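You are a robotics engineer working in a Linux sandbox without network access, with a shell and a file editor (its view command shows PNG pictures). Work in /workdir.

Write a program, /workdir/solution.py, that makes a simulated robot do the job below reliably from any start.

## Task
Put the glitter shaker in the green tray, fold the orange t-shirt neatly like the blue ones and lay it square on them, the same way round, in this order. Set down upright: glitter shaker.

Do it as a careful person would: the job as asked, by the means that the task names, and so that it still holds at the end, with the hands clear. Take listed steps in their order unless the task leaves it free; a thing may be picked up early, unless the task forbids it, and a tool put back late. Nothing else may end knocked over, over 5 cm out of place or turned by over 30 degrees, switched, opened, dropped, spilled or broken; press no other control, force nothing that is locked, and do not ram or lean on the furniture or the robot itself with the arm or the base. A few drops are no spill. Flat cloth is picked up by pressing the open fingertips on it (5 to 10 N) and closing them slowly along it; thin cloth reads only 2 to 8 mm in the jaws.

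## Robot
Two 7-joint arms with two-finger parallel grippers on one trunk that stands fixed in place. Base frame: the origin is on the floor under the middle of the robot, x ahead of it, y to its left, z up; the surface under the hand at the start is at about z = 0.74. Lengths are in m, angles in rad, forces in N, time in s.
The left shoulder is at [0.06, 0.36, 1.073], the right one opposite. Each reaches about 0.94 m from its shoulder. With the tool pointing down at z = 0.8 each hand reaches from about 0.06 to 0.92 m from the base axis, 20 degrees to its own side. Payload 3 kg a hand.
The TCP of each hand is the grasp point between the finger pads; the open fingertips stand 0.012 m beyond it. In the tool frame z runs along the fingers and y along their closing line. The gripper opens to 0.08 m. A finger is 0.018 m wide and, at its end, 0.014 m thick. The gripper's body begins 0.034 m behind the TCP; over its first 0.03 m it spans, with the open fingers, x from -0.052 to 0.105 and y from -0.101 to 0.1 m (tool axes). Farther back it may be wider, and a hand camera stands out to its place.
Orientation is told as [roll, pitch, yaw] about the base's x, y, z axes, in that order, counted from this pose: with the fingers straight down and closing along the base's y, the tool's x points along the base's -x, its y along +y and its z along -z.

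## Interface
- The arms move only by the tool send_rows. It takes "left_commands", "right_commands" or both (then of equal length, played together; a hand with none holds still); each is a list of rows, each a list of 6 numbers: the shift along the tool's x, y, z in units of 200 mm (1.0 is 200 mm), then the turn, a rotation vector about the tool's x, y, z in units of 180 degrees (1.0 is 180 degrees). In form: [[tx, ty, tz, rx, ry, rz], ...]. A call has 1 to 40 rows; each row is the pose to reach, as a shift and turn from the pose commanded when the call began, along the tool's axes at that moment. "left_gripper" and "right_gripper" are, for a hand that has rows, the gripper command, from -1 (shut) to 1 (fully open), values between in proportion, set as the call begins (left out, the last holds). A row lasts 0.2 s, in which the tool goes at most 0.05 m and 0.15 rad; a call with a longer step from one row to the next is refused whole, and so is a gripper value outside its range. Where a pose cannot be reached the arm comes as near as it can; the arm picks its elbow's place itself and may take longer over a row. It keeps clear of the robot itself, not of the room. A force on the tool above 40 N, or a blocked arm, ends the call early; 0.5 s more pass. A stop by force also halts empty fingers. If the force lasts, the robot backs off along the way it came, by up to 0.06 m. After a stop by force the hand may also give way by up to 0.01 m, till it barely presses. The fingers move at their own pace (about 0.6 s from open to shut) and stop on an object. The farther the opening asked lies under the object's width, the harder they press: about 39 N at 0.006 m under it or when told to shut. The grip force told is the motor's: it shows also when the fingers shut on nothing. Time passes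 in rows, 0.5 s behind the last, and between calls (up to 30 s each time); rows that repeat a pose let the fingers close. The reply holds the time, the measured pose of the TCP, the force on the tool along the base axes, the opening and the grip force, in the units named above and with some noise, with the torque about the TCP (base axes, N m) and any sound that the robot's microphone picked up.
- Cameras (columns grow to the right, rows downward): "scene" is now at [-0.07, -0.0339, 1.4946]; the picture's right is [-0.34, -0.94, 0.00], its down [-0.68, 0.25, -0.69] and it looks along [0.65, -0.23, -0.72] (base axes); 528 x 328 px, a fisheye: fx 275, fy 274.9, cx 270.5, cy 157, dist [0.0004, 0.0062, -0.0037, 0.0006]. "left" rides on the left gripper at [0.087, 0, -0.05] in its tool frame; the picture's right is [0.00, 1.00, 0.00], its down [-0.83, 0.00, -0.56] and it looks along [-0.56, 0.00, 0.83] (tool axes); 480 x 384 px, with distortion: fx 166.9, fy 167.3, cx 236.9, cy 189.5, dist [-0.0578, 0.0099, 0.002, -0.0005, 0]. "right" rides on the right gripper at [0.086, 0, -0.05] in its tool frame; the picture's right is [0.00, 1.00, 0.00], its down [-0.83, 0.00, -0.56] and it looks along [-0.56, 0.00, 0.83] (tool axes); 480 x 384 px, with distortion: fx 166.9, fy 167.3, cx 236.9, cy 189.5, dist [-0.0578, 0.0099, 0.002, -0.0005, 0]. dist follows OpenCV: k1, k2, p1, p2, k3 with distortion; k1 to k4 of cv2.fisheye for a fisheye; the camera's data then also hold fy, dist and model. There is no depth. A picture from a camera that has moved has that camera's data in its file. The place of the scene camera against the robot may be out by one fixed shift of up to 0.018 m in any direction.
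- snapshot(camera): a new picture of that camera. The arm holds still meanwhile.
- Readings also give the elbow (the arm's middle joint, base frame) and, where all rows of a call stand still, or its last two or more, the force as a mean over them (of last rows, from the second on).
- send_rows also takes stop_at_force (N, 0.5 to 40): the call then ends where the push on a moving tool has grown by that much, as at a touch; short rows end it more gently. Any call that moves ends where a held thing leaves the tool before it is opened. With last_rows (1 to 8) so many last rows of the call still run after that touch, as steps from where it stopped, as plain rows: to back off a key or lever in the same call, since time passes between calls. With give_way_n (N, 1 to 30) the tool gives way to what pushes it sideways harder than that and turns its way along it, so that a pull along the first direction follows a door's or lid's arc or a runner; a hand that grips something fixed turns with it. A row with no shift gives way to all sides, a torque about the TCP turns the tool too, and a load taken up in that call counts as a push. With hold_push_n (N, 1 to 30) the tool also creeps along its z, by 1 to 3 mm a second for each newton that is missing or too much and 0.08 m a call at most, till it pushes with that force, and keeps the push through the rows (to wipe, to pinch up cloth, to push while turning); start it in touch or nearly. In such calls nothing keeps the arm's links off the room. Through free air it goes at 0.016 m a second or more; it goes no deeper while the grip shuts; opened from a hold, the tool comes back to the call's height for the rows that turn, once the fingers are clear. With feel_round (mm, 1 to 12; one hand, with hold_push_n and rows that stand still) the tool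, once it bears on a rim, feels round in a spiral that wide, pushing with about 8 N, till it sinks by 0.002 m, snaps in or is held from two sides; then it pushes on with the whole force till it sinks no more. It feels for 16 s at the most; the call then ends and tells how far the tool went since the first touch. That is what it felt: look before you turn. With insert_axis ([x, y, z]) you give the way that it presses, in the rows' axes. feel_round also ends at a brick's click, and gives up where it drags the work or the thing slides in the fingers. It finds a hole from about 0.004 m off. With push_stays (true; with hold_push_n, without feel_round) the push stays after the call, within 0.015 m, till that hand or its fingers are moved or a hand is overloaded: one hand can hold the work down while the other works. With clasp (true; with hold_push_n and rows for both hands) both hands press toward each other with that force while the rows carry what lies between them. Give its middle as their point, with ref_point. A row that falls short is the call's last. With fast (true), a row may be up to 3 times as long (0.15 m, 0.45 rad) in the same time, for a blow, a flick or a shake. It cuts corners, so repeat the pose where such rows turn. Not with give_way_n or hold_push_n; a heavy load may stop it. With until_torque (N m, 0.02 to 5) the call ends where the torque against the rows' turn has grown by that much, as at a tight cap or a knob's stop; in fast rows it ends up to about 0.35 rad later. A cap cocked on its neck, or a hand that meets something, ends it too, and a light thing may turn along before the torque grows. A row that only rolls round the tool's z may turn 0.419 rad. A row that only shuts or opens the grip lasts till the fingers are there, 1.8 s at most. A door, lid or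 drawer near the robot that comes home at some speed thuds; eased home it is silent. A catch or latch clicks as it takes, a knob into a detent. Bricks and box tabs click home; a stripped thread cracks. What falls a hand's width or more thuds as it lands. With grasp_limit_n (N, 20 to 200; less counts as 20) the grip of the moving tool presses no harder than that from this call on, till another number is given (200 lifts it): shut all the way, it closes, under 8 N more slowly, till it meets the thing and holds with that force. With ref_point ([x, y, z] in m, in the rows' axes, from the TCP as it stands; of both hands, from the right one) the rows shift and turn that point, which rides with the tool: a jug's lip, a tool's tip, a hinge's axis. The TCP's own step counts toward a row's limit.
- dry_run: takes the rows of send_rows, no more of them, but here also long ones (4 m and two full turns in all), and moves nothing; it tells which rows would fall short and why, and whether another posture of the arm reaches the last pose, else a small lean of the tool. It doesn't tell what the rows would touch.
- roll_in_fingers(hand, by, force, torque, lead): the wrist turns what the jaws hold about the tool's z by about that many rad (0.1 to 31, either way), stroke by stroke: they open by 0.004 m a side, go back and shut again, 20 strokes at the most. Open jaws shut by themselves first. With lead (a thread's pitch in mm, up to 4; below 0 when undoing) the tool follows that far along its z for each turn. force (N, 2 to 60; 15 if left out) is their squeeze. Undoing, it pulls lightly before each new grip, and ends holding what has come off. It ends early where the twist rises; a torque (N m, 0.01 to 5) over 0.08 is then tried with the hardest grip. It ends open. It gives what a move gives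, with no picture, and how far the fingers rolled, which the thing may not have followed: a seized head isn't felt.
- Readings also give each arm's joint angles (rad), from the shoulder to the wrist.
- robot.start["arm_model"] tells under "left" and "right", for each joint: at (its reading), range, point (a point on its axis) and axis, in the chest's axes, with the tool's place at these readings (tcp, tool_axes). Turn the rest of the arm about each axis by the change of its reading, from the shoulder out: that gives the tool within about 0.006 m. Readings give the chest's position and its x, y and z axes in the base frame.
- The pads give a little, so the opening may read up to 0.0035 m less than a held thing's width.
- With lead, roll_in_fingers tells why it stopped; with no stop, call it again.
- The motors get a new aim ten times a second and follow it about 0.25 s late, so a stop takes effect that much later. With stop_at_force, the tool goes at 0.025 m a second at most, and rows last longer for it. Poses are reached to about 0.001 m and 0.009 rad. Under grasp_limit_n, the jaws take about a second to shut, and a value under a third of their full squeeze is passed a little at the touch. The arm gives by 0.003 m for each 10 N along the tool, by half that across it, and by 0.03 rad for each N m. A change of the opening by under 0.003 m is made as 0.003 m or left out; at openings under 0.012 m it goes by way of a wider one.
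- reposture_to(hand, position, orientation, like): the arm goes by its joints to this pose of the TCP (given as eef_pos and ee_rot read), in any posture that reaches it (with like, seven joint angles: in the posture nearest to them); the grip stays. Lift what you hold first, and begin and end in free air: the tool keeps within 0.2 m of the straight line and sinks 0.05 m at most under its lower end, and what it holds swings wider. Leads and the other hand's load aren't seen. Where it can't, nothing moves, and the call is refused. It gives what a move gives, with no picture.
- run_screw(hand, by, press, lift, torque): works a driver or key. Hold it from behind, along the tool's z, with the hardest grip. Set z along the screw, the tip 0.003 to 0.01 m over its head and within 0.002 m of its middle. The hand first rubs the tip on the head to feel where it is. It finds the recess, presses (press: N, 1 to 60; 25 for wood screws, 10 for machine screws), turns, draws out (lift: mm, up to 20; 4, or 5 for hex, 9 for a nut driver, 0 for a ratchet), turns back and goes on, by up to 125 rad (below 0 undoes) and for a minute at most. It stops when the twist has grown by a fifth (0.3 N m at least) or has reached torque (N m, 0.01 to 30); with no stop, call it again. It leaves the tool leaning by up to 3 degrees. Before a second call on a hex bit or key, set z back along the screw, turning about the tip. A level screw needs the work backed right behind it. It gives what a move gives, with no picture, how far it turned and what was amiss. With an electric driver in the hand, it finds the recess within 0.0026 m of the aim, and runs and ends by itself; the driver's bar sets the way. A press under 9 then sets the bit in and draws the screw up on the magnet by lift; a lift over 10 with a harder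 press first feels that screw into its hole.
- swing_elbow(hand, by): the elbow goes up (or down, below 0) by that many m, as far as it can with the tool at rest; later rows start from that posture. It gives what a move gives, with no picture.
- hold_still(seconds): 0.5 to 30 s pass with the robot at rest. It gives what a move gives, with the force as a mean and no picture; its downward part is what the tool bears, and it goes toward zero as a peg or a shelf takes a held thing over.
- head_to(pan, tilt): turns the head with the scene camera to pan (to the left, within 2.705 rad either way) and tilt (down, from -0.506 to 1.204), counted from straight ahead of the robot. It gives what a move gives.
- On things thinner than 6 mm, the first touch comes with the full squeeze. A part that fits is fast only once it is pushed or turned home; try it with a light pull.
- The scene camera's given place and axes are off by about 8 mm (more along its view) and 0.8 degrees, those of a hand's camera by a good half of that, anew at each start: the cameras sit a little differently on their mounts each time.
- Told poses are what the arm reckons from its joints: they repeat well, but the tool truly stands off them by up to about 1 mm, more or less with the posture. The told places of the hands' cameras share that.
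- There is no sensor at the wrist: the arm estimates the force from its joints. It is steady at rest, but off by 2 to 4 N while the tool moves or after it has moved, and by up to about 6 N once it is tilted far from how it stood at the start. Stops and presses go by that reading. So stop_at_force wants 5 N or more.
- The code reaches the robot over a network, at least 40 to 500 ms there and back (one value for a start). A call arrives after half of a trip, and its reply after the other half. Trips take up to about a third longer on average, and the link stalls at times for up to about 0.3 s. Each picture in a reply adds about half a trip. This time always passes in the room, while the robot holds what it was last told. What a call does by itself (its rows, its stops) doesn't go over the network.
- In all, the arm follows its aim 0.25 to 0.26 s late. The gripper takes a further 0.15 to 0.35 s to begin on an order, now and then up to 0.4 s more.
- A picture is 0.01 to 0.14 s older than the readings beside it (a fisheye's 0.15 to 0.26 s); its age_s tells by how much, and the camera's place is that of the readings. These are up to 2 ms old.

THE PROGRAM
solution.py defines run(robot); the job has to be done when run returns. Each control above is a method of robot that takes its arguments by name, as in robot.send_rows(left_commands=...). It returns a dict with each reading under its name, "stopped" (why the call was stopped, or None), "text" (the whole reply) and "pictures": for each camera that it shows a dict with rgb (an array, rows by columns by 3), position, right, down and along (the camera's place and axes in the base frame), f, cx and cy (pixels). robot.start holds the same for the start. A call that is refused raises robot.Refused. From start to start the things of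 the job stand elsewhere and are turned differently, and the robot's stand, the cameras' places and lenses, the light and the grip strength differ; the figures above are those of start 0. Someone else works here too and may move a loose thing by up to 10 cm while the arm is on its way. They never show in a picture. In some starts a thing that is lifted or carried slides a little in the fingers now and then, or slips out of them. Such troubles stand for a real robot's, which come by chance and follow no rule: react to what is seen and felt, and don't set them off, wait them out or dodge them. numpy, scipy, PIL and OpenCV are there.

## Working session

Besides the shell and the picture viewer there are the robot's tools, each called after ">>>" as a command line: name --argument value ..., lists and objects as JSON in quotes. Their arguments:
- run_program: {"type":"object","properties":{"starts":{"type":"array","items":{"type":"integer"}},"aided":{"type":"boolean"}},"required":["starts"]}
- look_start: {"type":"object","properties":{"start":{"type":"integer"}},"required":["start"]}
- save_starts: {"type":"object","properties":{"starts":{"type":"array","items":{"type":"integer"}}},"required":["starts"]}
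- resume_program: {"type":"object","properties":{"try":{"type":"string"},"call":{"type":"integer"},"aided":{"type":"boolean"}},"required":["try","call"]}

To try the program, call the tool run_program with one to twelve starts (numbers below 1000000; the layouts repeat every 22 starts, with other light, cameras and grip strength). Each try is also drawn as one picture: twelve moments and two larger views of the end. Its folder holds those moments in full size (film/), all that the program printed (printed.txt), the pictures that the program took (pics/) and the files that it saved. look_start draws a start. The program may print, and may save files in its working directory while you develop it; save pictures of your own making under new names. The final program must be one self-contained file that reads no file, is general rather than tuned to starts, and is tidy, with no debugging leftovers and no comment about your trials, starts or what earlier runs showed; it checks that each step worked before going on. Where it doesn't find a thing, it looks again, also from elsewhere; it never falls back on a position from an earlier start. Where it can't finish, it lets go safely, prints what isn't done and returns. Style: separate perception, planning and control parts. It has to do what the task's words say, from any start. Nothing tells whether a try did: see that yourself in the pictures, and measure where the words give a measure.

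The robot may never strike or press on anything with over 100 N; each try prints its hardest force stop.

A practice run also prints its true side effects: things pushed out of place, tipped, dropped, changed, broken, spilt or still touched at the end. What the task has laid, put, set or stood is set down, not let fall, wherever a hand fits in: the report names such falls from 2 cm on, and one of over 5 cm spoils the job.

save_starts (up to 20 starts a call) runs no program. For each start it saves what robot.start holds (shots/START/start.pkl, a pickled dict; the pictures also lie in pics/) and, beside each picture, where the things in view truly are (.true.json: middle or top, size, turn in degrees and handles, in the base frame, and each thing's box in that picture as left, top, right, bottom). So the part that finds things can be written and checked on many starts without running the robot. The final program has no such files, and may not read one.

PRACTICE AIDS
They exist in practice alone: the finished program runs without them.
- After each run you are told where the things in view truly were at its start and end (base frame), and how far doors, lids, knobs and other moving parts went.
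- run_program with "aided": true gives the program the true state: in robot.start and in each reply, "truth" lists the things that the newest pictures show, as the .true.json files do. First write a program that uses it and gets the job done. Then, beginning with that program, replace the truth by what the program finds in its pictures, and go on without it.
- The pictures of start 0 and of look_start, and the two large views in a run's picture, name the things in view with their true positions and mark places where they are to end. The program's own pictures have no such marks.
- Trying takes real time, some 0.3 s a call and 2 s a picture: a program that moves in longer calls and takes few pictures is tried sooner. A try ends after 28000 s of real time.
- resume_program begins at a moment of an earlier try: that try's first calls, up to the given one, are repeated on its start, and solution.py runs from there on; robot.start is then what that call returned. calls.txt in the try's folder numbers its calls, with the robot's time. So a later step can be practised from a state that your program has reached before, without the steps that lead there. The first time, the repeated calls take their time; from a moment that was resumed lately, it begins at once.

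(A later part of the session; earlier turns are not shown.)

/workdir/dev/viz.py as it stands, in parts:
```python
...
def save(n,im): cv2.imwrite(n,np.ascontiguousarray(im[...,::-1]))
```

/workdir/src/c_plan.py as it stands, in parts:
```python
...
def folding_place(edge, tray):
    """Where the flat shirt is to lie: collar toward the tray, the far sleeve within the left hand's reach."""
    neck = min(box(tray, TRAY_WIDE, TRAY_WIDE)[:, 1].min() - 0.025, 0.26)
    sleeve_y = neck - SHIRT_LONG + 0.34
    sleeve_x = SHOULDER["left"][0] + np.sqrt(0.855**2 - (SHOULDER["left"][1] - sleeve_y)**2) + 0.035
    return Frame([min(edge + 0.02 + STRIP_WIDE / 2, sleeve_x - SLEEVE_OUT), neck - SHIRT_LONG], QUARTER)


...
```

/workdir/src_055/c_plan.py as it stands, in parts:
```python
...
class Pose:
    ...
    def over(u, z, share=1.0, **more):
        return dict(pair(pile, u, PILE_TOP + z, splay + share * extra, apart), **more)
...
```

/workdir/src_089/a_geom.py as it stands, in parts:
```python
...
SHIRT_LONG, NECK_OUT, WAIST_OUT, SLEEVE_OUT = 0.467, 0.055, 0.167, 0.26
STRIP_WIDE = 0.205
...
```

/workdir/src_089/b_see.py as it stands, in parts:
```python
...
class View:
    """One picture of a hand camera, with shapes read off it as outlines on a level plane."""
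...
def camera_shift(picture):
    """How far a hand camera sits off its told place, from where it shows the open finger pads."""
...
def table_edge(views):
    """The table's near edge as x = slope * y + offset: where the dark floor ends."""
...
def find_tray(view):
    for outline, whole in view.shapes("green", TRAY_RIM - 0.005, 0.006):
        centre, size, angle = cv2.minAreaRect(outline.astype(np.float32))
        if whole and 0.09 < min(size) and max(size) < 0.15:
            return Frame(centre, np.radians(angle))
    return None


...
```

>>> run_program --starts '[244,245,246,247,248,249,250,251,252,253,254,255]'

```text
start 244: the program ran to its end; ended at 314 s after 123 calls; force stops 0; side effects: none; picture: runs/089_start244/film.png
truly, at the start (base frame, m): glitter shaker middle [0.601, -0.095, 0.766], turned 126.0 degrees; green tray top [0.816, 0.404, 0.744], turned -93.0 degrees; orange t-shirt middle [0.703, 0.163, 0.75], its own corners (two of the hem, then the upper outer ends) [[0.64, 0.257, 0.767], [0.619, 0.216, 0.742], [0.704, 0.347, 0.758], [0.672, -0.108, 0.741]], the middle of its top edge [0.672, 0.083, 0.772], 42% lying open
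truly, at the end (base frame, m): glitter shaker middle [0.812, 0.408, 0.77], turned 126.0 degrees; green tray top [0.816, 0.404, 0.744], turned -93.0 degrees; orange t-shirt middle [0.71, -0.385, 0.796], its own corners (two of the hem, then the upper outer ends) [[0.79, -0.361, 0.786], [0.792, -0.408, 0.79], [0.767, -0.38, 0.789], [0.76, -0.333, 0.791]], the middle of its top edge [0.837, -0.371, 0.779], 27% lying open; folded blue t-shirt middle [0.71, -0.381, 0.771], turned -85.0 degrees; folded blue t-shirt middle [0.724, -0.381, 0.75], turned -87.0 degrees; small tray middle [0.816, 0.404, 0.752], turned -93.0 degrees
The job is done.

start 245: the program ran to its end; ended at 344 s after 130 calls; force stops 0; side effects: none; picture: runs/089_start245/film.png
truly, at the start (base frame, m): glitter shaker middle [0.651, -0.239, 0.766], turned -115.0 degrees; green tray top [0.706, 0.353, 0.744], turned -100.0 degrees; orange t-shirt middle [0.744, 0.058, 0.75], its own corners (two of the hem, then the upper outer ends) [[0.685, 0.155, 0.767], [0.662, 0.115, 0.742], [0.752, 0.243, 0.758], [0.703, -0.211, 0.741]], the middle of its top edge [0.71, -0.021, 0.772], 42% lying open; small tray middle [0.706, 0.353, 0.752], turned -100.0 degrees
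truly, at the end (base frame, m): glitter shaker middle [0.705, 0.355, 0.77], turned -126.0 degrees; green tray top [0.706, 0.353, 0.744], turned -100.0 degrees; orange t-shirt middle [0.801, -0.451, 0.795], its own corners (two of the hem, then the upper outer ends) [[0.893, -0.438, 0.792], [0.873, -0.51, 0.791], [0.858, -0.494, 0.79], [0.875, -0.441, 0.791]], the middle of its top edge [0.925, -0.46, 0.773], 27% lying open; small tray middle [0.706, 0.353, 0.752], turned -100.0 degrees; folded blue t-shirt middle [0.799, -0.452, 0.771], turned -97.0 degrees; folded blue t-shirt middle [0.808, -0.463, 0.75], turned -99.0 degrees
The job is done.

start 246: the program ran to its end; ended at 278 s after 123 calls; force stops 0; side effects: none; picture: runs/089_start246/film.png
truly, at the start (base frame, m): glitter shaker middle [0.614, -0.151, 0.766], turned -164.0 degrees; green tray top [0.773, 0.347, 0.744], turned -77.0 degrees; orange t-shirt middle [0.79, 0.103, 0.75], its own corners (two of the hem, then the upper outer ends) [[0.739, 0.204, 0.767], [0.713, 0.166, 0.742], [0.813, 0.286, 0.758], [0.728, -0.162, 0.741]], the middle of its top edge [0.75, 0.027, 0.772], 42% lying open; small tray middle [0.773, 0.347, 0.752], turned -77.0 degrees
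truly, at the end (base frame, m): glitter shaker middle [0.764, 0.344, 0.77], turned -164.0 degrees; green tray top [0.773, 0.347, 0.744], turned -77.0 degrees; orange t-shirt middle [0.765, -0.45, 0.795], its own corners (two of the hem, then the upper outer ends) [[0.85, -0.396, 0.792], [0.877, -0.466, 0.785], [0.826, -0.442, 0.791], [0.813, -0.396, 0.794]], the middle of its top edge [0.868, -0.392, 0.783], 28% lying open; folded blue t-shirt middle [0.768, -0.446, 0.771], turned -65.0 degrees; folded blue t-shirt middle [0.78, -0.446, 0.75], turned -67.0 degrees; small tray middle [0.773, 0.347, 0.752], turned -77.0 degrees
The job is done.

start 247: the program ran to its end; ended at 289 s after 127 calls; force stops 0; side effects: none; picture: runs/089_start247/film.png
truly, at the start (base frame, m): glitter shaker middle [0.62, -0.21, 0.766], turned -159.0 degrees; green tray top [0.716, 0.352, 0.744], turned -115.0 degrees; orange t-shirt middle [0.713, 0.041, 0.75], its own corners (two of the hem, then the upper outer ends) [[0.647, 0.133, 0.767], [0.627, 0.091, 0.742], [0.706, 0.226, 0.758], [0.694, -0.231, 0.741]], the middle of its top edge [0.686, -0.04, 0.772], 42% lying open; small tray middle [0.716, 0.352, 0.752], turned -115.0 degrees
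truly, at the end (base frame, m): glitter shaker middle [0.711, 0.354, 0.77], turned -173.0 degrees; green tray top [0.716, 0.352, 0.744], turned -115.0 degrees; orange t-shirt middle [0.829, -0.439, 0.795], its own corners (two of the hem, then the upper outer ends) [[0.913, -0.418, 0.788], [0.918, -0.503, 0.796], [0.894, -0.418, 0.808], [0.897, -0.41, 0.802]], the middle of its top edge [0.948, -0.454, 0.777], 28% lying open; small tray middle [0.716, 0.352, 0.752], turned -115.0 degrees; folded blue t-shirt middle [0.824, -0.437, 0.771], turned -96.0 degrees; folded blue t-shirt middle [0.833, -0.448, 0.75], turned -98.0 degrees
The job is done.

start 248: the program ran to its end; ended at 287 s after 127 calls; force stops 0; side effects: none; picture: runs/089_start248/film.png
truly, at the start (base frame, m): glitter shaker middle [0.662, -0.22, 0.766], turned 36.0 degrees; green tray top [0.736, 0.392, 0.744], turned -91.0 degrees; orange t-shirt middle [0.785, 0.103, 0.75], its own corners (two of the hem, then the upper outer ends) [[0.719, 0.195, 0.767], [0.7, 0.154, 0.742], [0.779, 0.288, 0.758], [0.765, -0.169, 0.741]], the middle of its top edge [0.758, 0.022, 0.772], 42% lying open; folded blue t-shirt middle [0.722, -0.433, 0.771], turned -106.0 degrees; folded blue t-shirt middle [0.729, -0.445, 0.75], turned -108.0 degrees
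truly, at the end (base frame, m): glitter shaker middle [0.733, 0.394, 0.77], turned 36.0 degrees; green tray top [0.736, 0.392, 0.744], turned -91.0 degrees; orange t-shirt middle [0.714, -0.433, 0.795], its own corners (two of the hem, then the upper outer ends) [[0.806, -0.43, 0.788], [0.769, -0.486, 0.793], [0.74, -0.496, 0.799], [0.78, -0.436, 0.797]], the middle of its top edge [0.836, -0.468, 0.778], 28% lying open; folded blue t-shirt middle [0.718, -0.431, 0.771], turned -108.0 degrees; folded blue t-shirt middle [0.726, -0.44, 0.75], turned -109.0 degrees; small tray middle [0.736, 0.392, 0.752], turned -91.0 degrees
The job is done.

start 249: the program ran to its end; ended at 258 s after 117 calls; force stops 0; side effects: none; picture: runs/089_start249/film.png
truly, at the start (base frame, m): glitter shaker middle [0.628, -0.2, 0.766], turned -127.0 degrees; green tray top [0.749, 0.37, 0.744], turned -69.0 degrees; orange t-shirt middle [0.815, 0.041, 0.75], its own corners (two of the hem, then the upper outer ends) [[0.745, 0.131, 0.767], [0.727, 0.089, 0.742], [0.802, 0.226, 0.758], [0.804, -0.231, 0.741]], the middle of its top edge [0.79, -0.041, 0.772], 42% lying open; small tray middle [0.749, 0.37, 0.752], turned -69.0 degrees; folded blue t-shirt middle [0.714, -0.446, 0.771], turned -91.0 degrees; folded blue t-shirt middle [0.724, -0.455, 0.75], turned -94.0 degrees
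truly, at the end (base frame, m): glitter shaker middle [0.743, 0.369, 0.77], turned -111.0 degrees; green tray top [0.749, 0.37, 0.744], turned -69.0 degrees; orange t-shirt middle [0.715, -0.433, 0.796], its own corners (two of the hem, then the upper outer ends) [[0.81, -0.392, 0.787], [0.794, -0.468, 0.793], [0.776, -0.399, 0.805], [0.766, -0.391, 0.8]], the middle of its top edge [0.835, -0.44, 0.772], 27% lying open; folded blue t-shirt middle [0.709, -0.437, 0.771], turned -94.0 degrees; folded blue t-shirt middle [0.718, -0.447, 0.75], turned -96.0 degrees; small tray middle [0.749, 0.37, 0.752], turned -69.0 degrees
The job is done.

start 250: the program ran to its end; ended at 262 s after 117 calls; force stops 0; side effects: none; picture: runs/089_start250/film.png
truly, at the start (base frame, m): glitter shaker middle [0.596, -0.227, 0.766], turned -88.0 degrees; green tray top [0.737, 0.363, 0.744], turned -104.0 degrees; orange t-shirt middle [0.788, 0.057, 0.75], its own corners (two of the hem, then the upper outer ends) [[0.714, 0.143, 0.767], [0.698, 0.1, 0.742], [0.766, 0.24, 0.758], [0.79, -0.216, 0.741]], the middle of its top edge [0.767, -0.026, 0.772], 42% lying open; small tray middle [0.737, 0.363, 0.752], turned -104.0 degrees
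truly, at the end (base frame, m): glitter shaker middle [0.734, 0.363, 0.77], turned -69.0 degrees; green tray top [0.737, 0.363, 0.744], turned -104.0 degrees; orange t-shirt middle [0.684, -0.482, 0.795], its own corners (two of the hem, then the upper outer ends) [[0.756, -0.42, 0.787], [0.779, -0.504, 0.791], [0.748, -0.506, 0.792], [0.734, -0.454, 0.792]], the middle of its top edge [0.802, -0.461, 0.777], 28% lying open; folded blue t-shirt middle [0.681, -0.479, 0.771], turned -81.0 degrees; folded blue t-shirt middle [0.694, -0.476, 0.75], turned -83.0 degrees; small tray middle [0.737, 0.363, 0.752], turned -104.0 degrees
The job is done.

start 251: the program ran to its end; ended at 278 s after 127 calls; force stops 0; side effects: none; picture: runs/089_start251/film.png
truly, at the start (base frame, m): glitter shaker middle [0.795, -0.336, 0.766], turned 140.0 degrees; green tray top [0.691, 0.269, 0.744], turned -60.0 degrees; orange t-shirt middle [0.772, -0.007, 0.75], its own corners (two of the hem, then the upper outer ends) [[0.705, 0.084, 0.767], [0.686, 0.043, 0.742], [0.764, 0.178, 0.758], [0.754, -0.279, 0.741]], the middle of its top edge [0.745, -0.088, 0.772], 42% lying open; small tray middle [0.691, 0.269, 0.752], turned -60.0 degrees; folded blue t-shirt middle [0.768, -0.55, 0.771], turned -63.0 degrees; folded blue t-shirt middle [0.781, -0.552, 0.75], turned -65.0 degrees
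truly, at the end (base frame, m): glitter shaker middle [0.687, 0.271, 0.77], turned 169.0 degrees; green tray top [0.692, 0.269, 0.744], turned -60.0 degrees; orange t-shirt middle [0.77, -0.549, 0.793], its own corners (two of the hem, then the upper outer ends) [[0.827, -0.45, 0.787], [0.867, -0.601, 0.783], [0.841, -0.531, 0.787], [0.811, -0.499, 0.79]], the middle of its top edge [0.888, -0.498, 0.769], 32% lying open; folded blue t-shirt middle [0.769, -0.545, 0.771], turned -70.0 degrees; small tray middle [0.692, 0.269, 0.752], turned -60.0 degrees; folded blue t-shirt middle [0.782, -0.543, 0.75], turned -72.0 degrees
The job is done.

start 252: the program ran to its end; ended at 288 s after 127 calls; force stops 0; side effects: none; picture: runs/089_start252/film.png
truly, at the start (base frame, m): glitter shaker middle [0.734, -0.351, 0.766], turned 2.0 degrees; green tray top [0.616, 0.283, 0.744], turned -90.0 degrees; orange t-shirt middle [0.725, -0.001, 0.75], its own corners (two of the hem, then the upper outer ends) [[0.665, 0.096, 0.767], [0.643, 0.056, 0.742], [0.732, 0.184, 0.758], [0.685, -0.27, 0.741]], the middle of its top edge [0.691, -0.08, 0.772], 42% lying open; small tray middle [0.616, 0.283, 0.752], turned -90.0 degrees; folded blue t-shirt middle [0.804, -0.514, 0.771], turned -88.0 degrees; folded blue t-shirt middle [0.813, -0.52, 0.75], turned -90.0 degrees
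truly, at the end (base frame, m): glitter shaker middle [0.613, 0.284, 0.77], turned 16.0 degrees; green tray top [0.616, 0.283, 0.744], turned -90.0 degrees; orange t-shirt middle [0.798, -0.506, 0.795], its own corners (two of the hem, then the upper outer ends) [[0.874, -0.479, 0.786], [0.876, -0.559, 0.789], [0.871, -0.48, 0.801], [0.867, -0.455, 0.798]], the middle of its top edge [0.922, -0.511, 0.77], 28% lying open; small tray middle [0.616, 0.283, 0.752], turned -90.0 degrees; folded blue t-shirt middle [0.794, -0.507, 0.771], turned -95.0 degrees; folded blue t-shirt middle [0.803, -0.516, 0.75], turned -97.0 degrees
The job is done.

start 253: the program ran to its end; ended at 306 s after 130 calls; force stops 0; side effects: none; picture: runs/089_start253/film.png
truly, at the start (base frame, m): glitter shaker middle [0.636, -0.3, 0.766], turned 109.0 degrees; green tray top [0.789, 0.354, 0.744], turned -108.0 degrees; orange t-shirt middle [0.71, 0.067, 0.75], its own corners (two of the hem, then the upper outer ends) [[0.64, 0.157, 0.767], [0.622, 0.115, 0.742], [0.697, 0.252, 0.758], [0.699, -0.205, 0.741]], the middle of its top edge [0.685, -0.015, 0.772], 42% lying open; small tray middle [0.789, 0.354, 0.752], turned -108.0 degrees; folded blue t-shirt middle [0.676, -0.474, 0.771], turned -82.0 degrees; folded blue t-shirt middle [0.69, -0.475, 0.75], turned -84.0 degrees
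truly, at the end (base frame, m): glitter shaker middle [0.783, 0.356, 0.77], turned 128.0 degrees; green tray top [0.789, 0.354, 0.744], turned -108.0 degrees; orange t-shirt middle [0.676, -0.476, 0.795], its own corners (two of the hem, then the upper outer ends) [[0.756, -0.431, 0.792], [0.767, -0.522, 0.786], [0.749, -0.466, 0.808], [0.724, -0.422, 0.802]], the middle of its top edge [0.797, -0.459, 0.78], 29% lying open; folded blue t-shirt middle [0.679, -0.473, 0.771], turned -85.0 degrees; folded blue t-shirt middle [0.693, -0.474, 0.75], turned -87.0 degrees; small tray middle [0.789, 0.354, 0.752], turned -108.0 degrees
The job is done.

start 254: the program ran to its end; ended at 303 s after 127 calls; force stops 0; side effects: none; picture: runs/089_start254/film.png
truly, at the start (base frame, m): glitter shaker middle [0.647, -0.236, 0.766], turned -32.0 degrees; green tray top [0.719, 0.327, 0.744], turned -82.0 degrees; orange t-shirt middle [0.766, 0.045, 0.75], its own corners (two of the hem, then the upper outer ends) [[0.702, 0.139, 0.767], [0.681, 0.098, 0.742], [0.765, 0.229, 0.758], [0.737, -0.226, 0.741]], the middle of its top edge [0.736, -0.036, 0.772], 42% lying open; small tray middle [0.719, 0.327, 0.752], turned -82.0 degrees
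truly, at the end (base frame, m): glitter shaker middle [0.715, 0.326, 0.77], turned -33.0 degrees; green tray top [0.719, 0.327, 0.744], turned -82.0 degrees; orange t-shirt middle [0.76, -0.459, 0.794], its own corners (two of the hem, then the upper outer ends) [[0.853, -0.453, 0.786], [0.839, -0.519, 0.788], [0.806, -0.499, 0.791], [0.83, -0.461, 0.792]], the middle of its top edge [0.873, -0.49, 0.783], 27% lying open; folded blue t-shirt middle [0.766, -0.46, 0.771], turned -100.0 degrees; folded blue t-shirt middle [0.774, -0.474, 0.75], turned -102.0 degrees; small tray middle [0.719, 0.327, 0.752], turned -82.0 degrees
The job is done.

start 255: the program ran to its end; ended at 295 s after 129 calls; force stops 0; side effects: none; picture: runs/089_start255/film.png
truly, at the start (base frame, m): glitter shaker middle [0.63, -0.32, 0.766], turned 38.0 degrees; green tray top [0.758, 0.342, 0.744], turned -78.0 degrees; orange t-shirt middle [0.726, 0.051, 0.75], its own corners (two of the hem, then the upper outer ends) [[0.66, 0.143, 0.767], [0.64, 0.102, 0.742], [0.72, 0.236, 0.758], [0.704, -0.221, 0.741]], the middle of its top edge [0.698, -0.03, 0.772], 42% lying open; small tray middle [0.758, 0.342, 0.752], turned -78.0 degrees; folded blue t-shirt middle [0.748, -0.5, 0.771], turned -102.0 degrees; folded blue t-shirt middle [0.756, -0.514, 0.75], turned -105.0 degrees
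truly, at the end (base frame, m): glitter shaker middle [0.754, 0.341, 0.77], turned 56.0 degrees; green tray top [0.758, 0.342, 0.744], turned -78.0 degrees; orange t-shirt middle [0.742, -0.495, 0.794], its own corners (two of the hem, then the upper outer ends) [[0.823, -0.465, 0.792], [0.817, -0.568, 0.79], [0.783, -0.494, 0.797], [0.808, -0.451, 0.794]], the middle of its top edge [0.87, -0.516, 0.771], 30% lying open; folded blue t-shirt middle [0.743, -0.498, 0.771], turned -104.0 degrees; folded blue t-shirt middle [0.751, -0.509, 0.75], turned -106.0 degrees; small tray middle [0.758, 0.342, 0.752], turned -78.0 degrees
The job is done.
```

```bash
cd /workdir && cat dev/judge.py | head -40; python3 dev/judge.py 089 244:0.710:-0.381:-85 245:0.799:-0.452:-97 246:0.768:-0.446:-65 247:0.824:-0.437:-96 248:0.718:-0.431:-108 249:0.709:-0.437:-94 250:0.681:-0.479:-81 251:0.769:-0.545:-70 252:0.794:-0.507:-95 253:0.679:-0.473:-85 254:0.766:-0.460:-100 255:0.743:-0.498:-104; cp tmp/b.png tmp/j089.png; python3 dev/stick.py 089
```

```text
# judge.py RUN start:x:y:yaw ...   (true top blue shirt at the end)
exec(open('/workdir/src/a_geom.py').read()+open('/workdir/src/b_see.py').read())
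import sys,glob,json
from PIL import Image
def load(f):
    d=json.load(open(f[:-4]+'.json')); d['rgb']=np.array(Image.open(f).convert('RGB')); return d
run=sys.argv[1]; ims=[]; res=0.00105; N=int(0.32/res)
for a in sys.argv[2:]:
    s,x,y,yaw=a.split(':'); P=Frame([float(x),float(y)],np.radians(float(yaw)+90))
    fs=sorted(glob.glob('/workdir/runs/%s_start%s/pics/*_right.png'%(run,s)))
    sh=[camera_shift(load(f)) for f in fs[:2]+fs[-2:]]; sh=np.median([q for q in sh if q is not None] or [np.zeros(3)],axis=0)
    v=View(load(fs[-1]),sh)
    g=(np.arange(N)-N/2)*res; U,V=np.meshgrid(-g,-g,indexing='ij'); W=P.world(np.stack([U,V],-1).reshape(-1,2))
    px=v.project(np.c_[W,np.full(len(W),0.79)]).reshape(N,N,2).astype(np.float32)
    im=cv2.remap(v.rgb,px[...,0],px[...,1],cv2.INTER_CUBIC); im=np.clip(im*(190/np.percentile(im,90)),0,255).astype(np.uint8).copy()
    h=N//2; cv2.rectangle(im,(h-int(0.1075/res),h-int(0.122/res)),(h+int(0.1075/res),h+int(0.122/res)),(0,255,255),1)
    cv2.putText(im,s,(4,16),0,0.55,(255,255,255),2); ims.append(im)
    p=P.local(find_bundle(v))*1000
    w=lambda lo,hi:(lambda q:'%d..%d=%d'%(q.min(),q.max(),np.ptp(q)))(p[(p[:,0]>lo)&(p[:,0]<hi),1])
    print(s,'u %d..%d=%d'%(p[:,0].min(),p[:,0].max(),np.ptp(p[:,0])),'v',w(-200,200),'| fold',w(-100,-70),'mid',w(-20,20),'collar',w(60,100))
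cols=4
while len(ims)%cols: ims.append(np.zeros_like(ims[0]))
Image.fromarray(np.vstack([np.hstack(ims[i:i+cols]) for i in range(0,len(ims),cols)])).save('/workdir/tmp/b.png')
244 u -123..124=247 v -107..96=203 | fold -95..88=183 mid -105..93=199 collar -107..96=203
245 u -124..122=246 v -102..107=210 | fold -91..96=187 mid -100..104=204 collar -100..107=207
246 u -127..111=238 v -114..102=217 | fold -99..90=190 mid -104..98=203 collar -114..102=217
247 u -116..127=243 v -112..101=213 | fold -96..96=192 mid -108..98=207 collar -112..101=213
248 u -127..122=250 v -110..97=207 | fold -95..91=186 mid -106..92=199 collar -109..97=206
249 u -117..128=246 v -102..110=213 | fold -88..92=181 mid -96..104=201 collar -102..110=213
250 u -123..119=242 v -110..106=217 | fold -100..95=196 mid -107..102=210 collar -110..106=216
251 u -129..116=245 v -119..115=234 | fold -107..102=210 mid -119..110=229 collar -117..115=232
252 u -120..120=241 v -106..110=216 | fold -99..99=198 mid -105..104=209 collar -106..110=216
253 u -130..119=250 v -108..98=207 | fold -101..96=198 mid -107..96=204 collar -108..98=207
254 u -129..131=260 v -100..100=200 | fold -91..99=190 mid -100..98=198 collar -99..100=200
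255 u -126..124=251 v -104..112=217 | fold -97..99=196 mid -103..109=213 collar -104..112=217
089_244   long 247 wide 193 (max 204)  stick L  6 R  5 
089_245   long 247 wide 200 (max 211)  stick L  7 R  3 
089_246   long 239 wide 197 (max 217)  stick L  8 R 12 
089_247   long 244 wide 203 (max 213)  stick L  5 R  5 
089_248   long 249 wide 194 (max 208)  stick L  8 R  6 
089_249   long 246 wide 197 (max 213)  stick L  8 R  8 
089_250   long 242 wide 204 (max 217)  stick L  8 R  5 
089_251   long 246 wide 223 (max 234)  stick L  7 R  4 
089_252   long 243 wide 206 (max 217)  stick L  7 R  4 
089_253   long 249 wide 200 (max 208)  stick L  6 R  2 
089_254   long 261 wide 194 (max 202)  stick L  5 R  3 
089_255   long 248 wide 209 (max 217)  stick L  3 R  5 
mean [201.7 213.5 246.9   6.5   5.2]
```

View /workdir/tmp/j089.png

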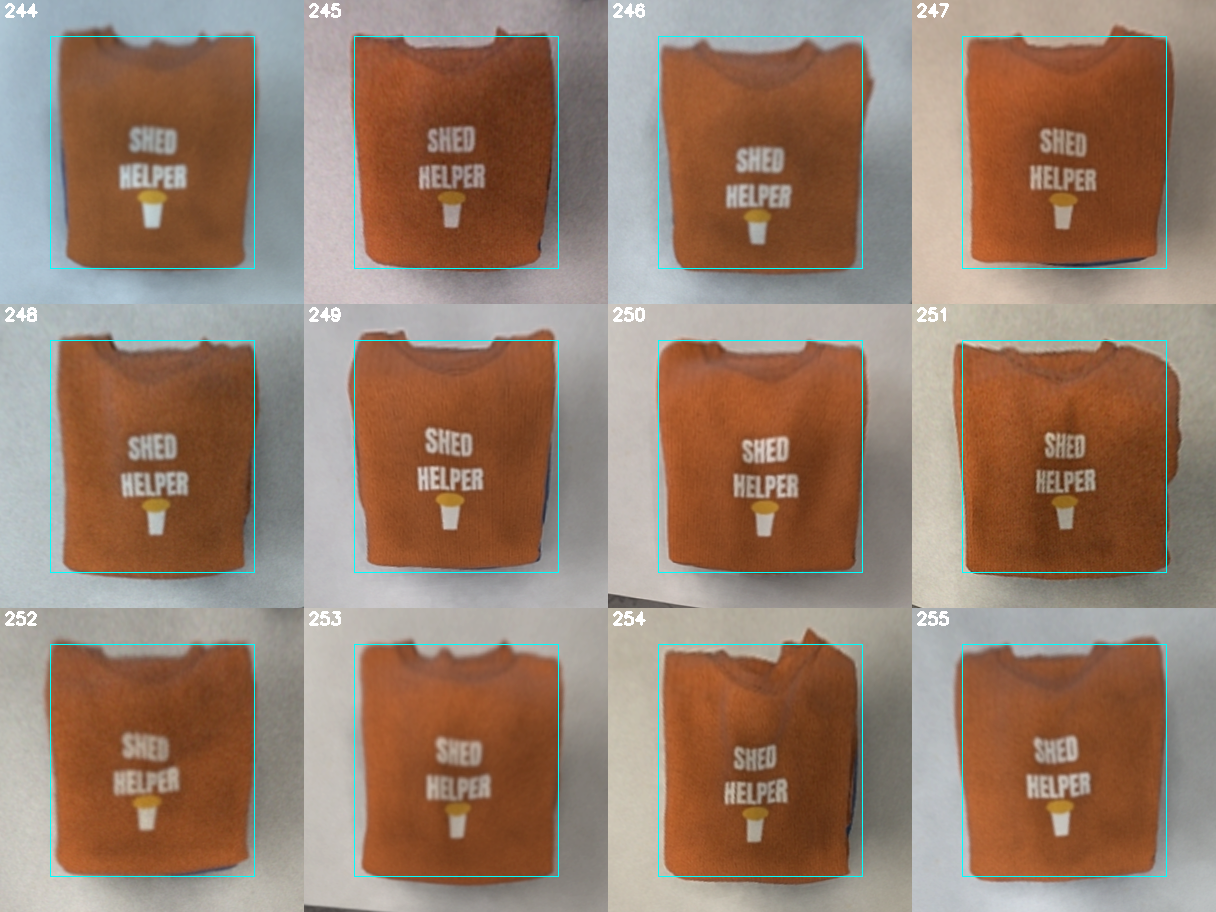

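View /workdir/runs/089_start251/film.png

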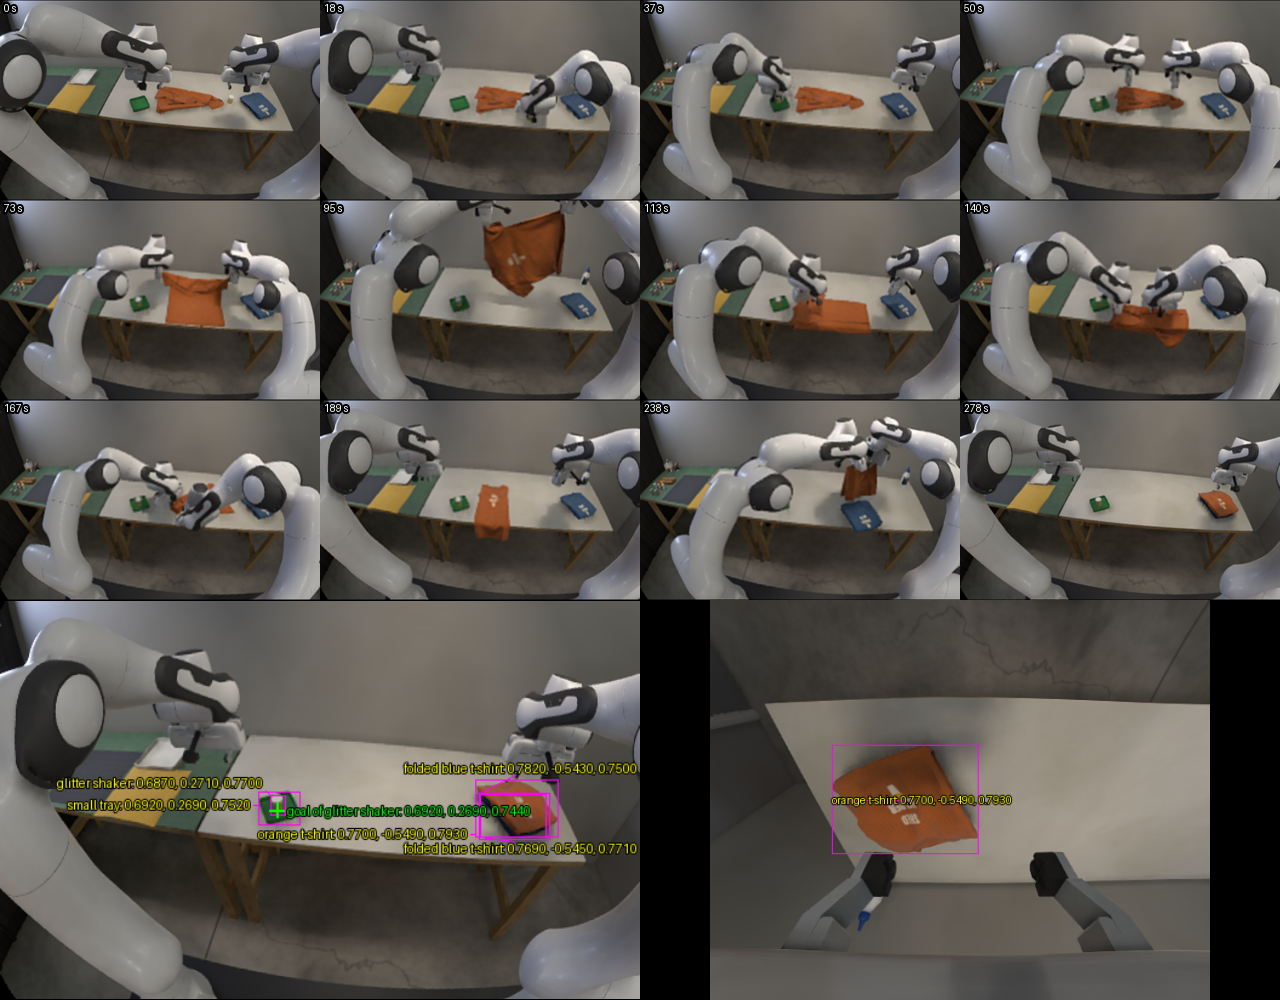

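View /workdir/runs/089_start254/film.png

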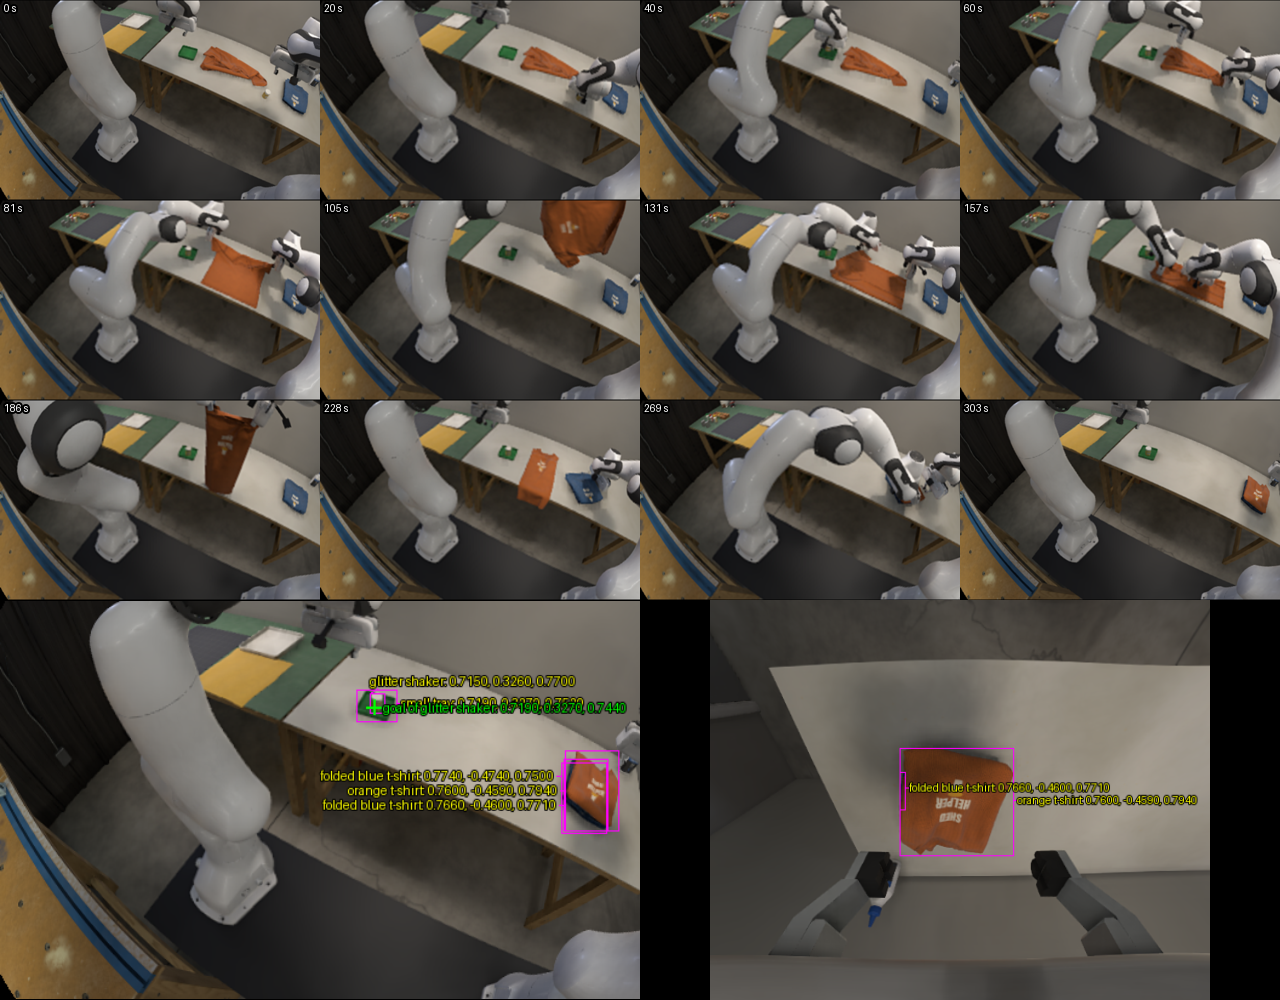

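```bash
cd /workdir && cat dev/pre.py; cat dev/faceup.py; ls runs/089_start251/pics; ls runs/089_start251/film; ls dev
```

```text
# pre.py RUN_START ... : the face-down strip with the shoulder pinches marked, and the face-up strip
exec(open('/workdir/src/a_geom.py').read()+open('/workdir/src/b_see.py').read()+open('/workdir/src/c_plan.py').read())
import sys,pickle,re
from PIL import Image
res=0.0011; H,W=300,260
def ortho(p,F,u0,sign):
    v=View(p); U,V=np.meshgrid(u0+sign*np.arange(H)*res,(np.arange(W)-W/2)*res*sign,indexing='ij'); X=F.world(np.stack([U,V],-1).reshape(-1,2))
    px=v.project(np.c_[X,np.full(len(X),TABLE+0.009)]).reshape(H,W,2).astype(np.float32)
    im=cv2.remap(v.rgb,px[...,0],px[...,1],cv2.INTER_CUBIC).astype(float); g=im[...,0]; m=g[im[...,0]>1.6*im[...,2]]
    return np.clip((im-0.45*np.median(m))*(150/(0.55*np.median(m))),0,255).astype(np.uint8).copy()
cols=[]
for a in sys.argv[1:]:
    r,s=a.split('_'); d='/workdir/runs/%s_start%s'%(r,s); P=pickle.load(open(d+'/pics.pkl','rb')); S=pickle.load(open(d+'/states.pkl','rb'))
    F=Frame(*S['g']['job']['strip'][1:]); A=ortho(([p for k,p in P.items() if k[0]=='f' and k[-1]=='l'] or list(P.values()))[-1],F,-0.04,1)
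    for side in (1,-1):
        for du in (-0.0275,0.0275):
            cv2.circle(A,(int(W/2+side*0.08/res),int((0.04+SHOULDER_PINCH+du)/res)),3,(0,255,0) if side>0 else (0,0,255),-1)
    cv2.putText(A,a,(2,12),0,0.45,(0,0,0),1)
    B=ortho([p for k,p in P.items() if k[0]=='g' and k[-1]=='l'][-1],Frame(*S['h']['job']['waist'][1:]),0.245,-1)
    cols.append(np.vstack([A,B]))
n=6
while len(cols)%n: cols.append(np.zeros_like(cols[0]))
Image.fromarray(np.vstack([np.hstack(cols[i:i+n]) for i in range(0,len(cols),n)])).save('/workdir/tmp/b.png')
# faceup.py RUN ... : stick-out of the face-up strip
exec(open('/workdir/src/a_geom.py').read()+open('/workdir/src/b_see.py').read())
import sys,glob,json
from PIL import Image
def load(f):
    d=json.load(open(f[:-4]+'.json')); d['rgb']=np.array(Image.open(f).convert('RGB')); return d
ims=[]; res=0.0016
for run in sys.argv[1:]:
  for d in sorted(glob.glob('/workdir/runs/%s*'%run)):
    fs=sorted(glob.glob(d+'/pics/*_left.png'))
    sh=[camera_shift(load(f)) for f in fs[:2]]; sh=np.median([q for q in sh if q is not None] or [np.zeros(3)],axis=0)
    for f in fs[::-1]:
        p=load(f)
        if abs(p['position'][2]-1.09)>0.003: continue
        v=View(p,sh); o=find_shirt(v,TABLE+0.009)[0]
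        if o is None: continue
        top=o[o[:,0]>o[:,0].max()-0.02]
        if o[:,0].max()<0.86: break
        try: F,w=fit_waist(o,Frame([o[:,0].max()-0.21,(lambda y:(y.min()+y.max())/2)(o[(o[:,0]>0.62)&(o[:,0]<0.70),1])],0.0))
        except Exception as e: print(d,e); break
        q=F.local(o); q=q[q[:,0]>0.03]
        print(d[14:],'w %.0f ang %.1f  left %.0f right %.0f  end %.0f'%(w*1000,np.degrees(F.angle),q[:,1].max()*1000-w*500,-q[:,1].min()*1000-w*500,q[:,0].max()*1000))
        U,V=np.meshgrid(0.24-np.arange(170)*res,0.16-np.arange(200)*res,indexing='ij'); W=F.world(np.stack([U,V],-1).reshape(-1,2))
        px=v.project(np.c_[W,np.full(len(W),TABLE+0.009)]).reshape(170,200,2).astype(np.float32)
        im=cv2.remap(v.rgb,px[...,0],px[...,1],cv2.INTER_CUBIC); im=np.clip(im*(200/np.percentile(im,90)),0,255).astype(np.uint8).copy()
        cv2.putText(im,d[14:].replace('start',''),(2,12),0,0.4,(0,0,0),1); ims.append(im)
        break
cols=8
while len(ims)%cols: ims.append(np.zeros_like(ims[0]))
Image.fromarray(np.vstack([np.hstack(ims[i:i+cols]) for i in range(0,len(ims),cols)])).save('/workdir/tmp/b.png')
000_left.json
000_left.png
000_right.json
000_right.png
000_scene.json
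000_scene.png
002_left.json
002_left.png
003_right.json
003_right.png
004_right.json
004_right.png
008_right.json
008_right.png
021_left.json
021_left.png
033_left.json
033_left.png
034_left.json
034_left.png
036_left.json
036_left.png
040_right.json
040_right.png
047_left.json
047_left.png
061_right.json
061_right.png
080_left.json
080_left.png
092_left.json
092_left.png
101_left.json
101_left.png
116_left.json
116_left.png
120_right.json
120_right.png
127_right.json
127_right.png
136_left.json
136_left.png
137_right.json
137_right.png
145_right.json
145_right.png
153_right.json
153_right.png
155_left.json
155_left.png
156_left.json
156_left.png
00_0s.png
01_18s.png
02_37s.png
03_50s.png
04_73s.png
05_95s.png
06_113s.png
07_140s.png
08_167s.png
09_189s.png
10_238s.png
11_278s.png
_x.py
b.sh
base.py
cam.py
corn.py
dbg.py
ds.py
e1.py
e10.py
e11.py
e12.py
e13.py
e14.py
e15.py
e16.py
e17.py
e18.py
e19.py
e2.py
e20.py
e21.py
e22.py
e23.py
e24.py
e25.py
e26.py
e27.py
e28.py
e29.py
e3.py
e30.py
e4.py
e5.py
e6.py
e7.py
e8.py
e9.py
ed.py
faceup.py
fin.py
fin2.py
final.sh
gp.py
grid.py
hang.py
hang2.py
judge.py
kin.py
laid.py
lg.sh
mk.sh
mkst.py
multi.py
ov.py
pick.py
pinch.py
plans.py
pre.py
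res.sh
rs.sh
rv.sh
sheet.py
show.sh
skew.py
stick.py
sum.sh
t1.py
t10.py
t11.py
t12.py
t2.py
t20.py
t21.py
t22.py
t23.py
t24.py
t25.py
t26.py
t27.py
t28.py
t3.py
t4.py
t5.py
t6.py
t7.py
t8.py
t9.py
tops.py
tsh.py
util.py
viz.py
zoomsh.py
```

```bash
cd /workdir && python3 - <<'E'
from PIL import Image
import glob
def row(s):
    fs=[f for f in sorted(glob.glob('runs/089_start%d/pics/*_left.png'%s))]
    return fs
for s in (251,254): print(row(s))
fs=['runs/089_start251/pics/%s_left.png'%k for k in ('080','092','101','116')]
ims=[Image.open(f).convert('RGB').crop((90,20,390,290)).resize((400,360)) for f in fs]
W=Image.new('RGB',(1600,760))
for i,m in enumerate(ims): W.paste(m,(400*i,0))
a=Image.open('runs/089_start251/film/07_140s.png').convert('RGB'); print(a.size); W.paste(a,(0,360))
a=Image.open('runs/089_start251/film/06_113s.png').convert('RGB'); W.paste(a,(700,360))
W.save('tmp/a.png')
E
```

```text
['runs/089_start251/pics/000_left.png', 'runs/089_start251/pics/002_left.png', 'runs/089_start251/pics/021_left.png', 'runs/089_start251/pics/033_left.png', 'runs/089_start251/pics/034_left.png', 'runs/089_start251/pics/036_left.png', 'runs/089_start251/pics/047_left.png', 'runs/089_start251/pics/080_left.png', 'runs/089_start251/pics/092_left.png', 'runs/089_start251/pics/101_left.png', 'runs/089_start251/pics/116_left.png', 'runs/089_start251/pics/136_left.png', 'runs/089_start251/pics/155_left.png', 'runs/089_start251/pics/156_left.png']
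['runs/089_start254/pics/000_left.png', 'runs/089_start254/pics/002_left.png', 'runs/089_start254/pics/021_left.png', 'runs/089_start254/pics/033_left.png', 'runs/089_start254/pics/034_left.png', 'runs/089_start254/pics/036_left.png', 'runs/089_start254/pics/047_left.png', 'runs/089_start254/pics/081_left.png', 'runs/089_start254/pics/094_left.png', 'runs/089_start254/pics/103_left.png', 'runs/089_start254/pics/118_left.png', 'runs/089_start254/pics/138_left.png', 'runs/089_start254/pics/157_left.png', 'runs/089_start254/pics/159_left.png']
(640, 400)
```

View /workdir/tmp/a.png

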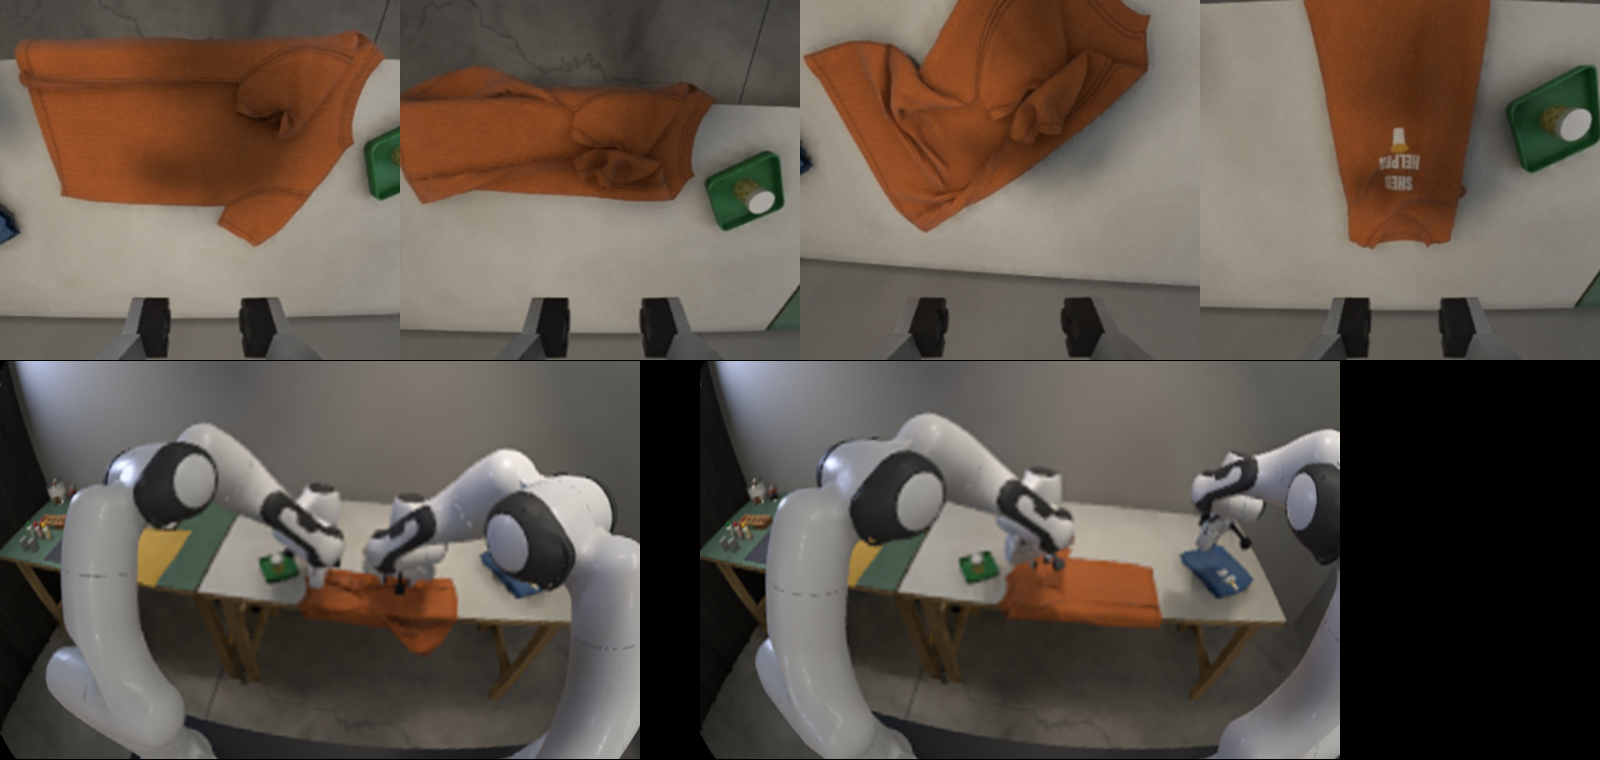

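```bash
cd /workdir && cat > dev/over.py <<'E'
# over.py RUN... : table edge, planned folding place and its overhang
exec(open('/workdir/src/a_geom.py').read()+open('/workdir/src/b_see.py').read()+open('/workdir/src/c_plan.py').read())
import sys,glob,json
from PIL import Image
def load(f):
    d=json.load(open(f[:-4]+'.json')); d['rgb']=np.array(Image.open(f).convert('RGB')); return d
rows=[]
for run in sys.argv[1:]:
  for d in sorted(glob.glob('/workdir/runs/%s*'%run)):
    try:
        vs=[]
        for h in ('left','right'):
            fs=sorted(glob.glob(d+'/pics/*_%s.png'%h))
            sh=[camera_shift(load(f)) for f in fs[:2]]; sh=np.median([q for q in sh if q is not None] or [np.zeros(3)],axis=0)
            vs.append(View(load(fs[1]),sh))
        sl,e=table_edge(vs); tray=find_tray(vs[0]); F=folding_place(e,tray)
        s=int(d.split('start')[1])
        rows.append((1000*(e-(F.origin[0]-STRIP_WIDE/2)),d[14:],s%22,e,sl,F.origin[0],F.origin[1]+SHIRT_LONG,*tray.origin))
    except Exception as ex: print(d,ex)
for r in sorted(rows): print('%5.0f %-16s lay %2d edge %.3f slope %.3f  x %.3f neck %.3f tray %.3f %.3f'%r)
E
python3 dev/over.py 063 069 089
```

```text
/workdir/runs/063_start222 'NoneType' object has no attribute 'world'
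/workdir/runs/069_start236 'NoneType' object has no attribute 'world'
/workdir/runs/069_start241 'NoneType' object has no attribute 'world'
/workdir/runs/089_start244 'NoneType' object has no attribute 'world'
  -20 063_start220     lay  0 edge 0.511 slope 0.003  x 0.634 neck 0.260 tray 0.739 0.351
  -20 063_start221     lay  1 edge 0.510 slope 0.003  x 0.633 neck 0.260 tray 0.695 0.459
  -20 063_start223     lay  3 edge 0.510 slope -0.000  x 0.632 neck 0.260 tray 0.703 0.353
  -20 063_start224     lay  4 edge 0.510 slope -0.002  x 0.632 neck 0.255 tray 0.767 0.346
  -20 063_start226     lay  6 edge 0.511 slope -0.001  x 0.633 neck 0.260 tray 0.732 0.392
  -20 063_start227     lay  7 edge 0.510 slope -0.001  x 0.632 neck 0.260 tray 0.744 0.368
  -20 063_start228     lay  8 edge 0.511 slope 0.002  x 0.633 neck 0.260 tray 0.735 0.363
  -20 063_start230     lay 10 edge 0.512 slope 0.003  x 0.634 neck 0.204 tray 0.616 0.285
  -20 063_start231     lay 11 edge 0.509 slope 0.000  x 0.631 neck 0.260 tray 0.783 0.355
  -20 069_start232     lay 12 edge 0.511 slope -0.000  x 0.634 neck 0.237 tray 0.718 0.324
  -20 069_start233     lay 13 edge 0.509 slope 0.000  x 0.632 neck 0.253 tray 0.752 0.344
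  -20 069_start235     lay 15 edge 0.510 slope -0.001  x 0.632 neck 0.231 tray 0.789 0.330
  -20 069_start238     lay 18 edge 0.507 slope 0.001  x 0.630 neck 0.214 tray 0.735 0.313
  -20 069_start239     lay 19 edge 0.509 slope -0.004  x 0.631 neck 0.254 tray 0.765 0.345
  -20 069_start240     lay 20 edge 0.510 slope -0.001  x 0.633 neck 0.188 tray 0.755 0.290
  -20 069_start242     lay  0 edge 0.510 slope 0.001  x 0.632 neck 0.260 tray 0.735 0.353
  -20 069_start243     lay  1 edge 0.508 slope 0.001  x 0.630 neck 0.260 tray 0.691 0.461
  -20 089_start245     lay  3 edge 0.511 slope 0.001  x 0.633 neck 0.260 tray 0.704 0.355
  -20 089_start246     lay  4 edge 0.508 slope -0.000  x 0.630 neck 0.254 tray 0.764 0.345
  -20 089_start248     lay  6 edge 0.509 slope 0.001  x 0.631 neck 0.260 tray 0.731 0.392
  -20 089_start249     lay  7 edge 0.509 slope -0.003  x 0.632 neck 0.260 tray 0.742 0.368
  -20 089_start250     lay  8 edge 0.510 slope 0.003  x 0.633 neck 0.260 tray 0.736 0.362
  -20 089_start252     lay 10 edge 0.509 slope 0.000  x 0.631 neck 0.204 tray 0.614 0.284
  -20 089_start253     lay 11 edge 0.510 slope 0.001  x 0.632 neck 0.260 tray 0.785 0.356
  -20 089_start254     lay 12 edge 0.510 slope 0.002  x 0.633 neck 0.239 tray 0.718 0.326
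  -20 089_start255     lay 13 edge 0.510 slope 0.002  x 0.633 neck 0.251 tray 0.755 0.341
    3 069_start237     lay 17 edge 0.560 slope -0.002  x 0.659 neck 0.260 tray 0.650 0.352
    3 063_start225     lay  5 edge 0.558 slope 0.002  x 0.657 neck 0.253 tray 0.713 0.351
    4 089_start247     lay  5 edge 0.559 slope -0.003  x 0.658 neck 0.257 tray 0.712 0.354
    9 069_start234     lay 14 edge 0.557 slope 0.000  x 0.651 neck 0.231 tray 0.675 0.333
   29 063_start229     lay  9 edge 0.558 slope 0.002  x 0.631 neck 0.174 tray 0.687 0.274
   30 089_start251     lay  9 edge 0.558 slope -0.000  x 0.630 neck 0.172 tray 0.688 0.272
```

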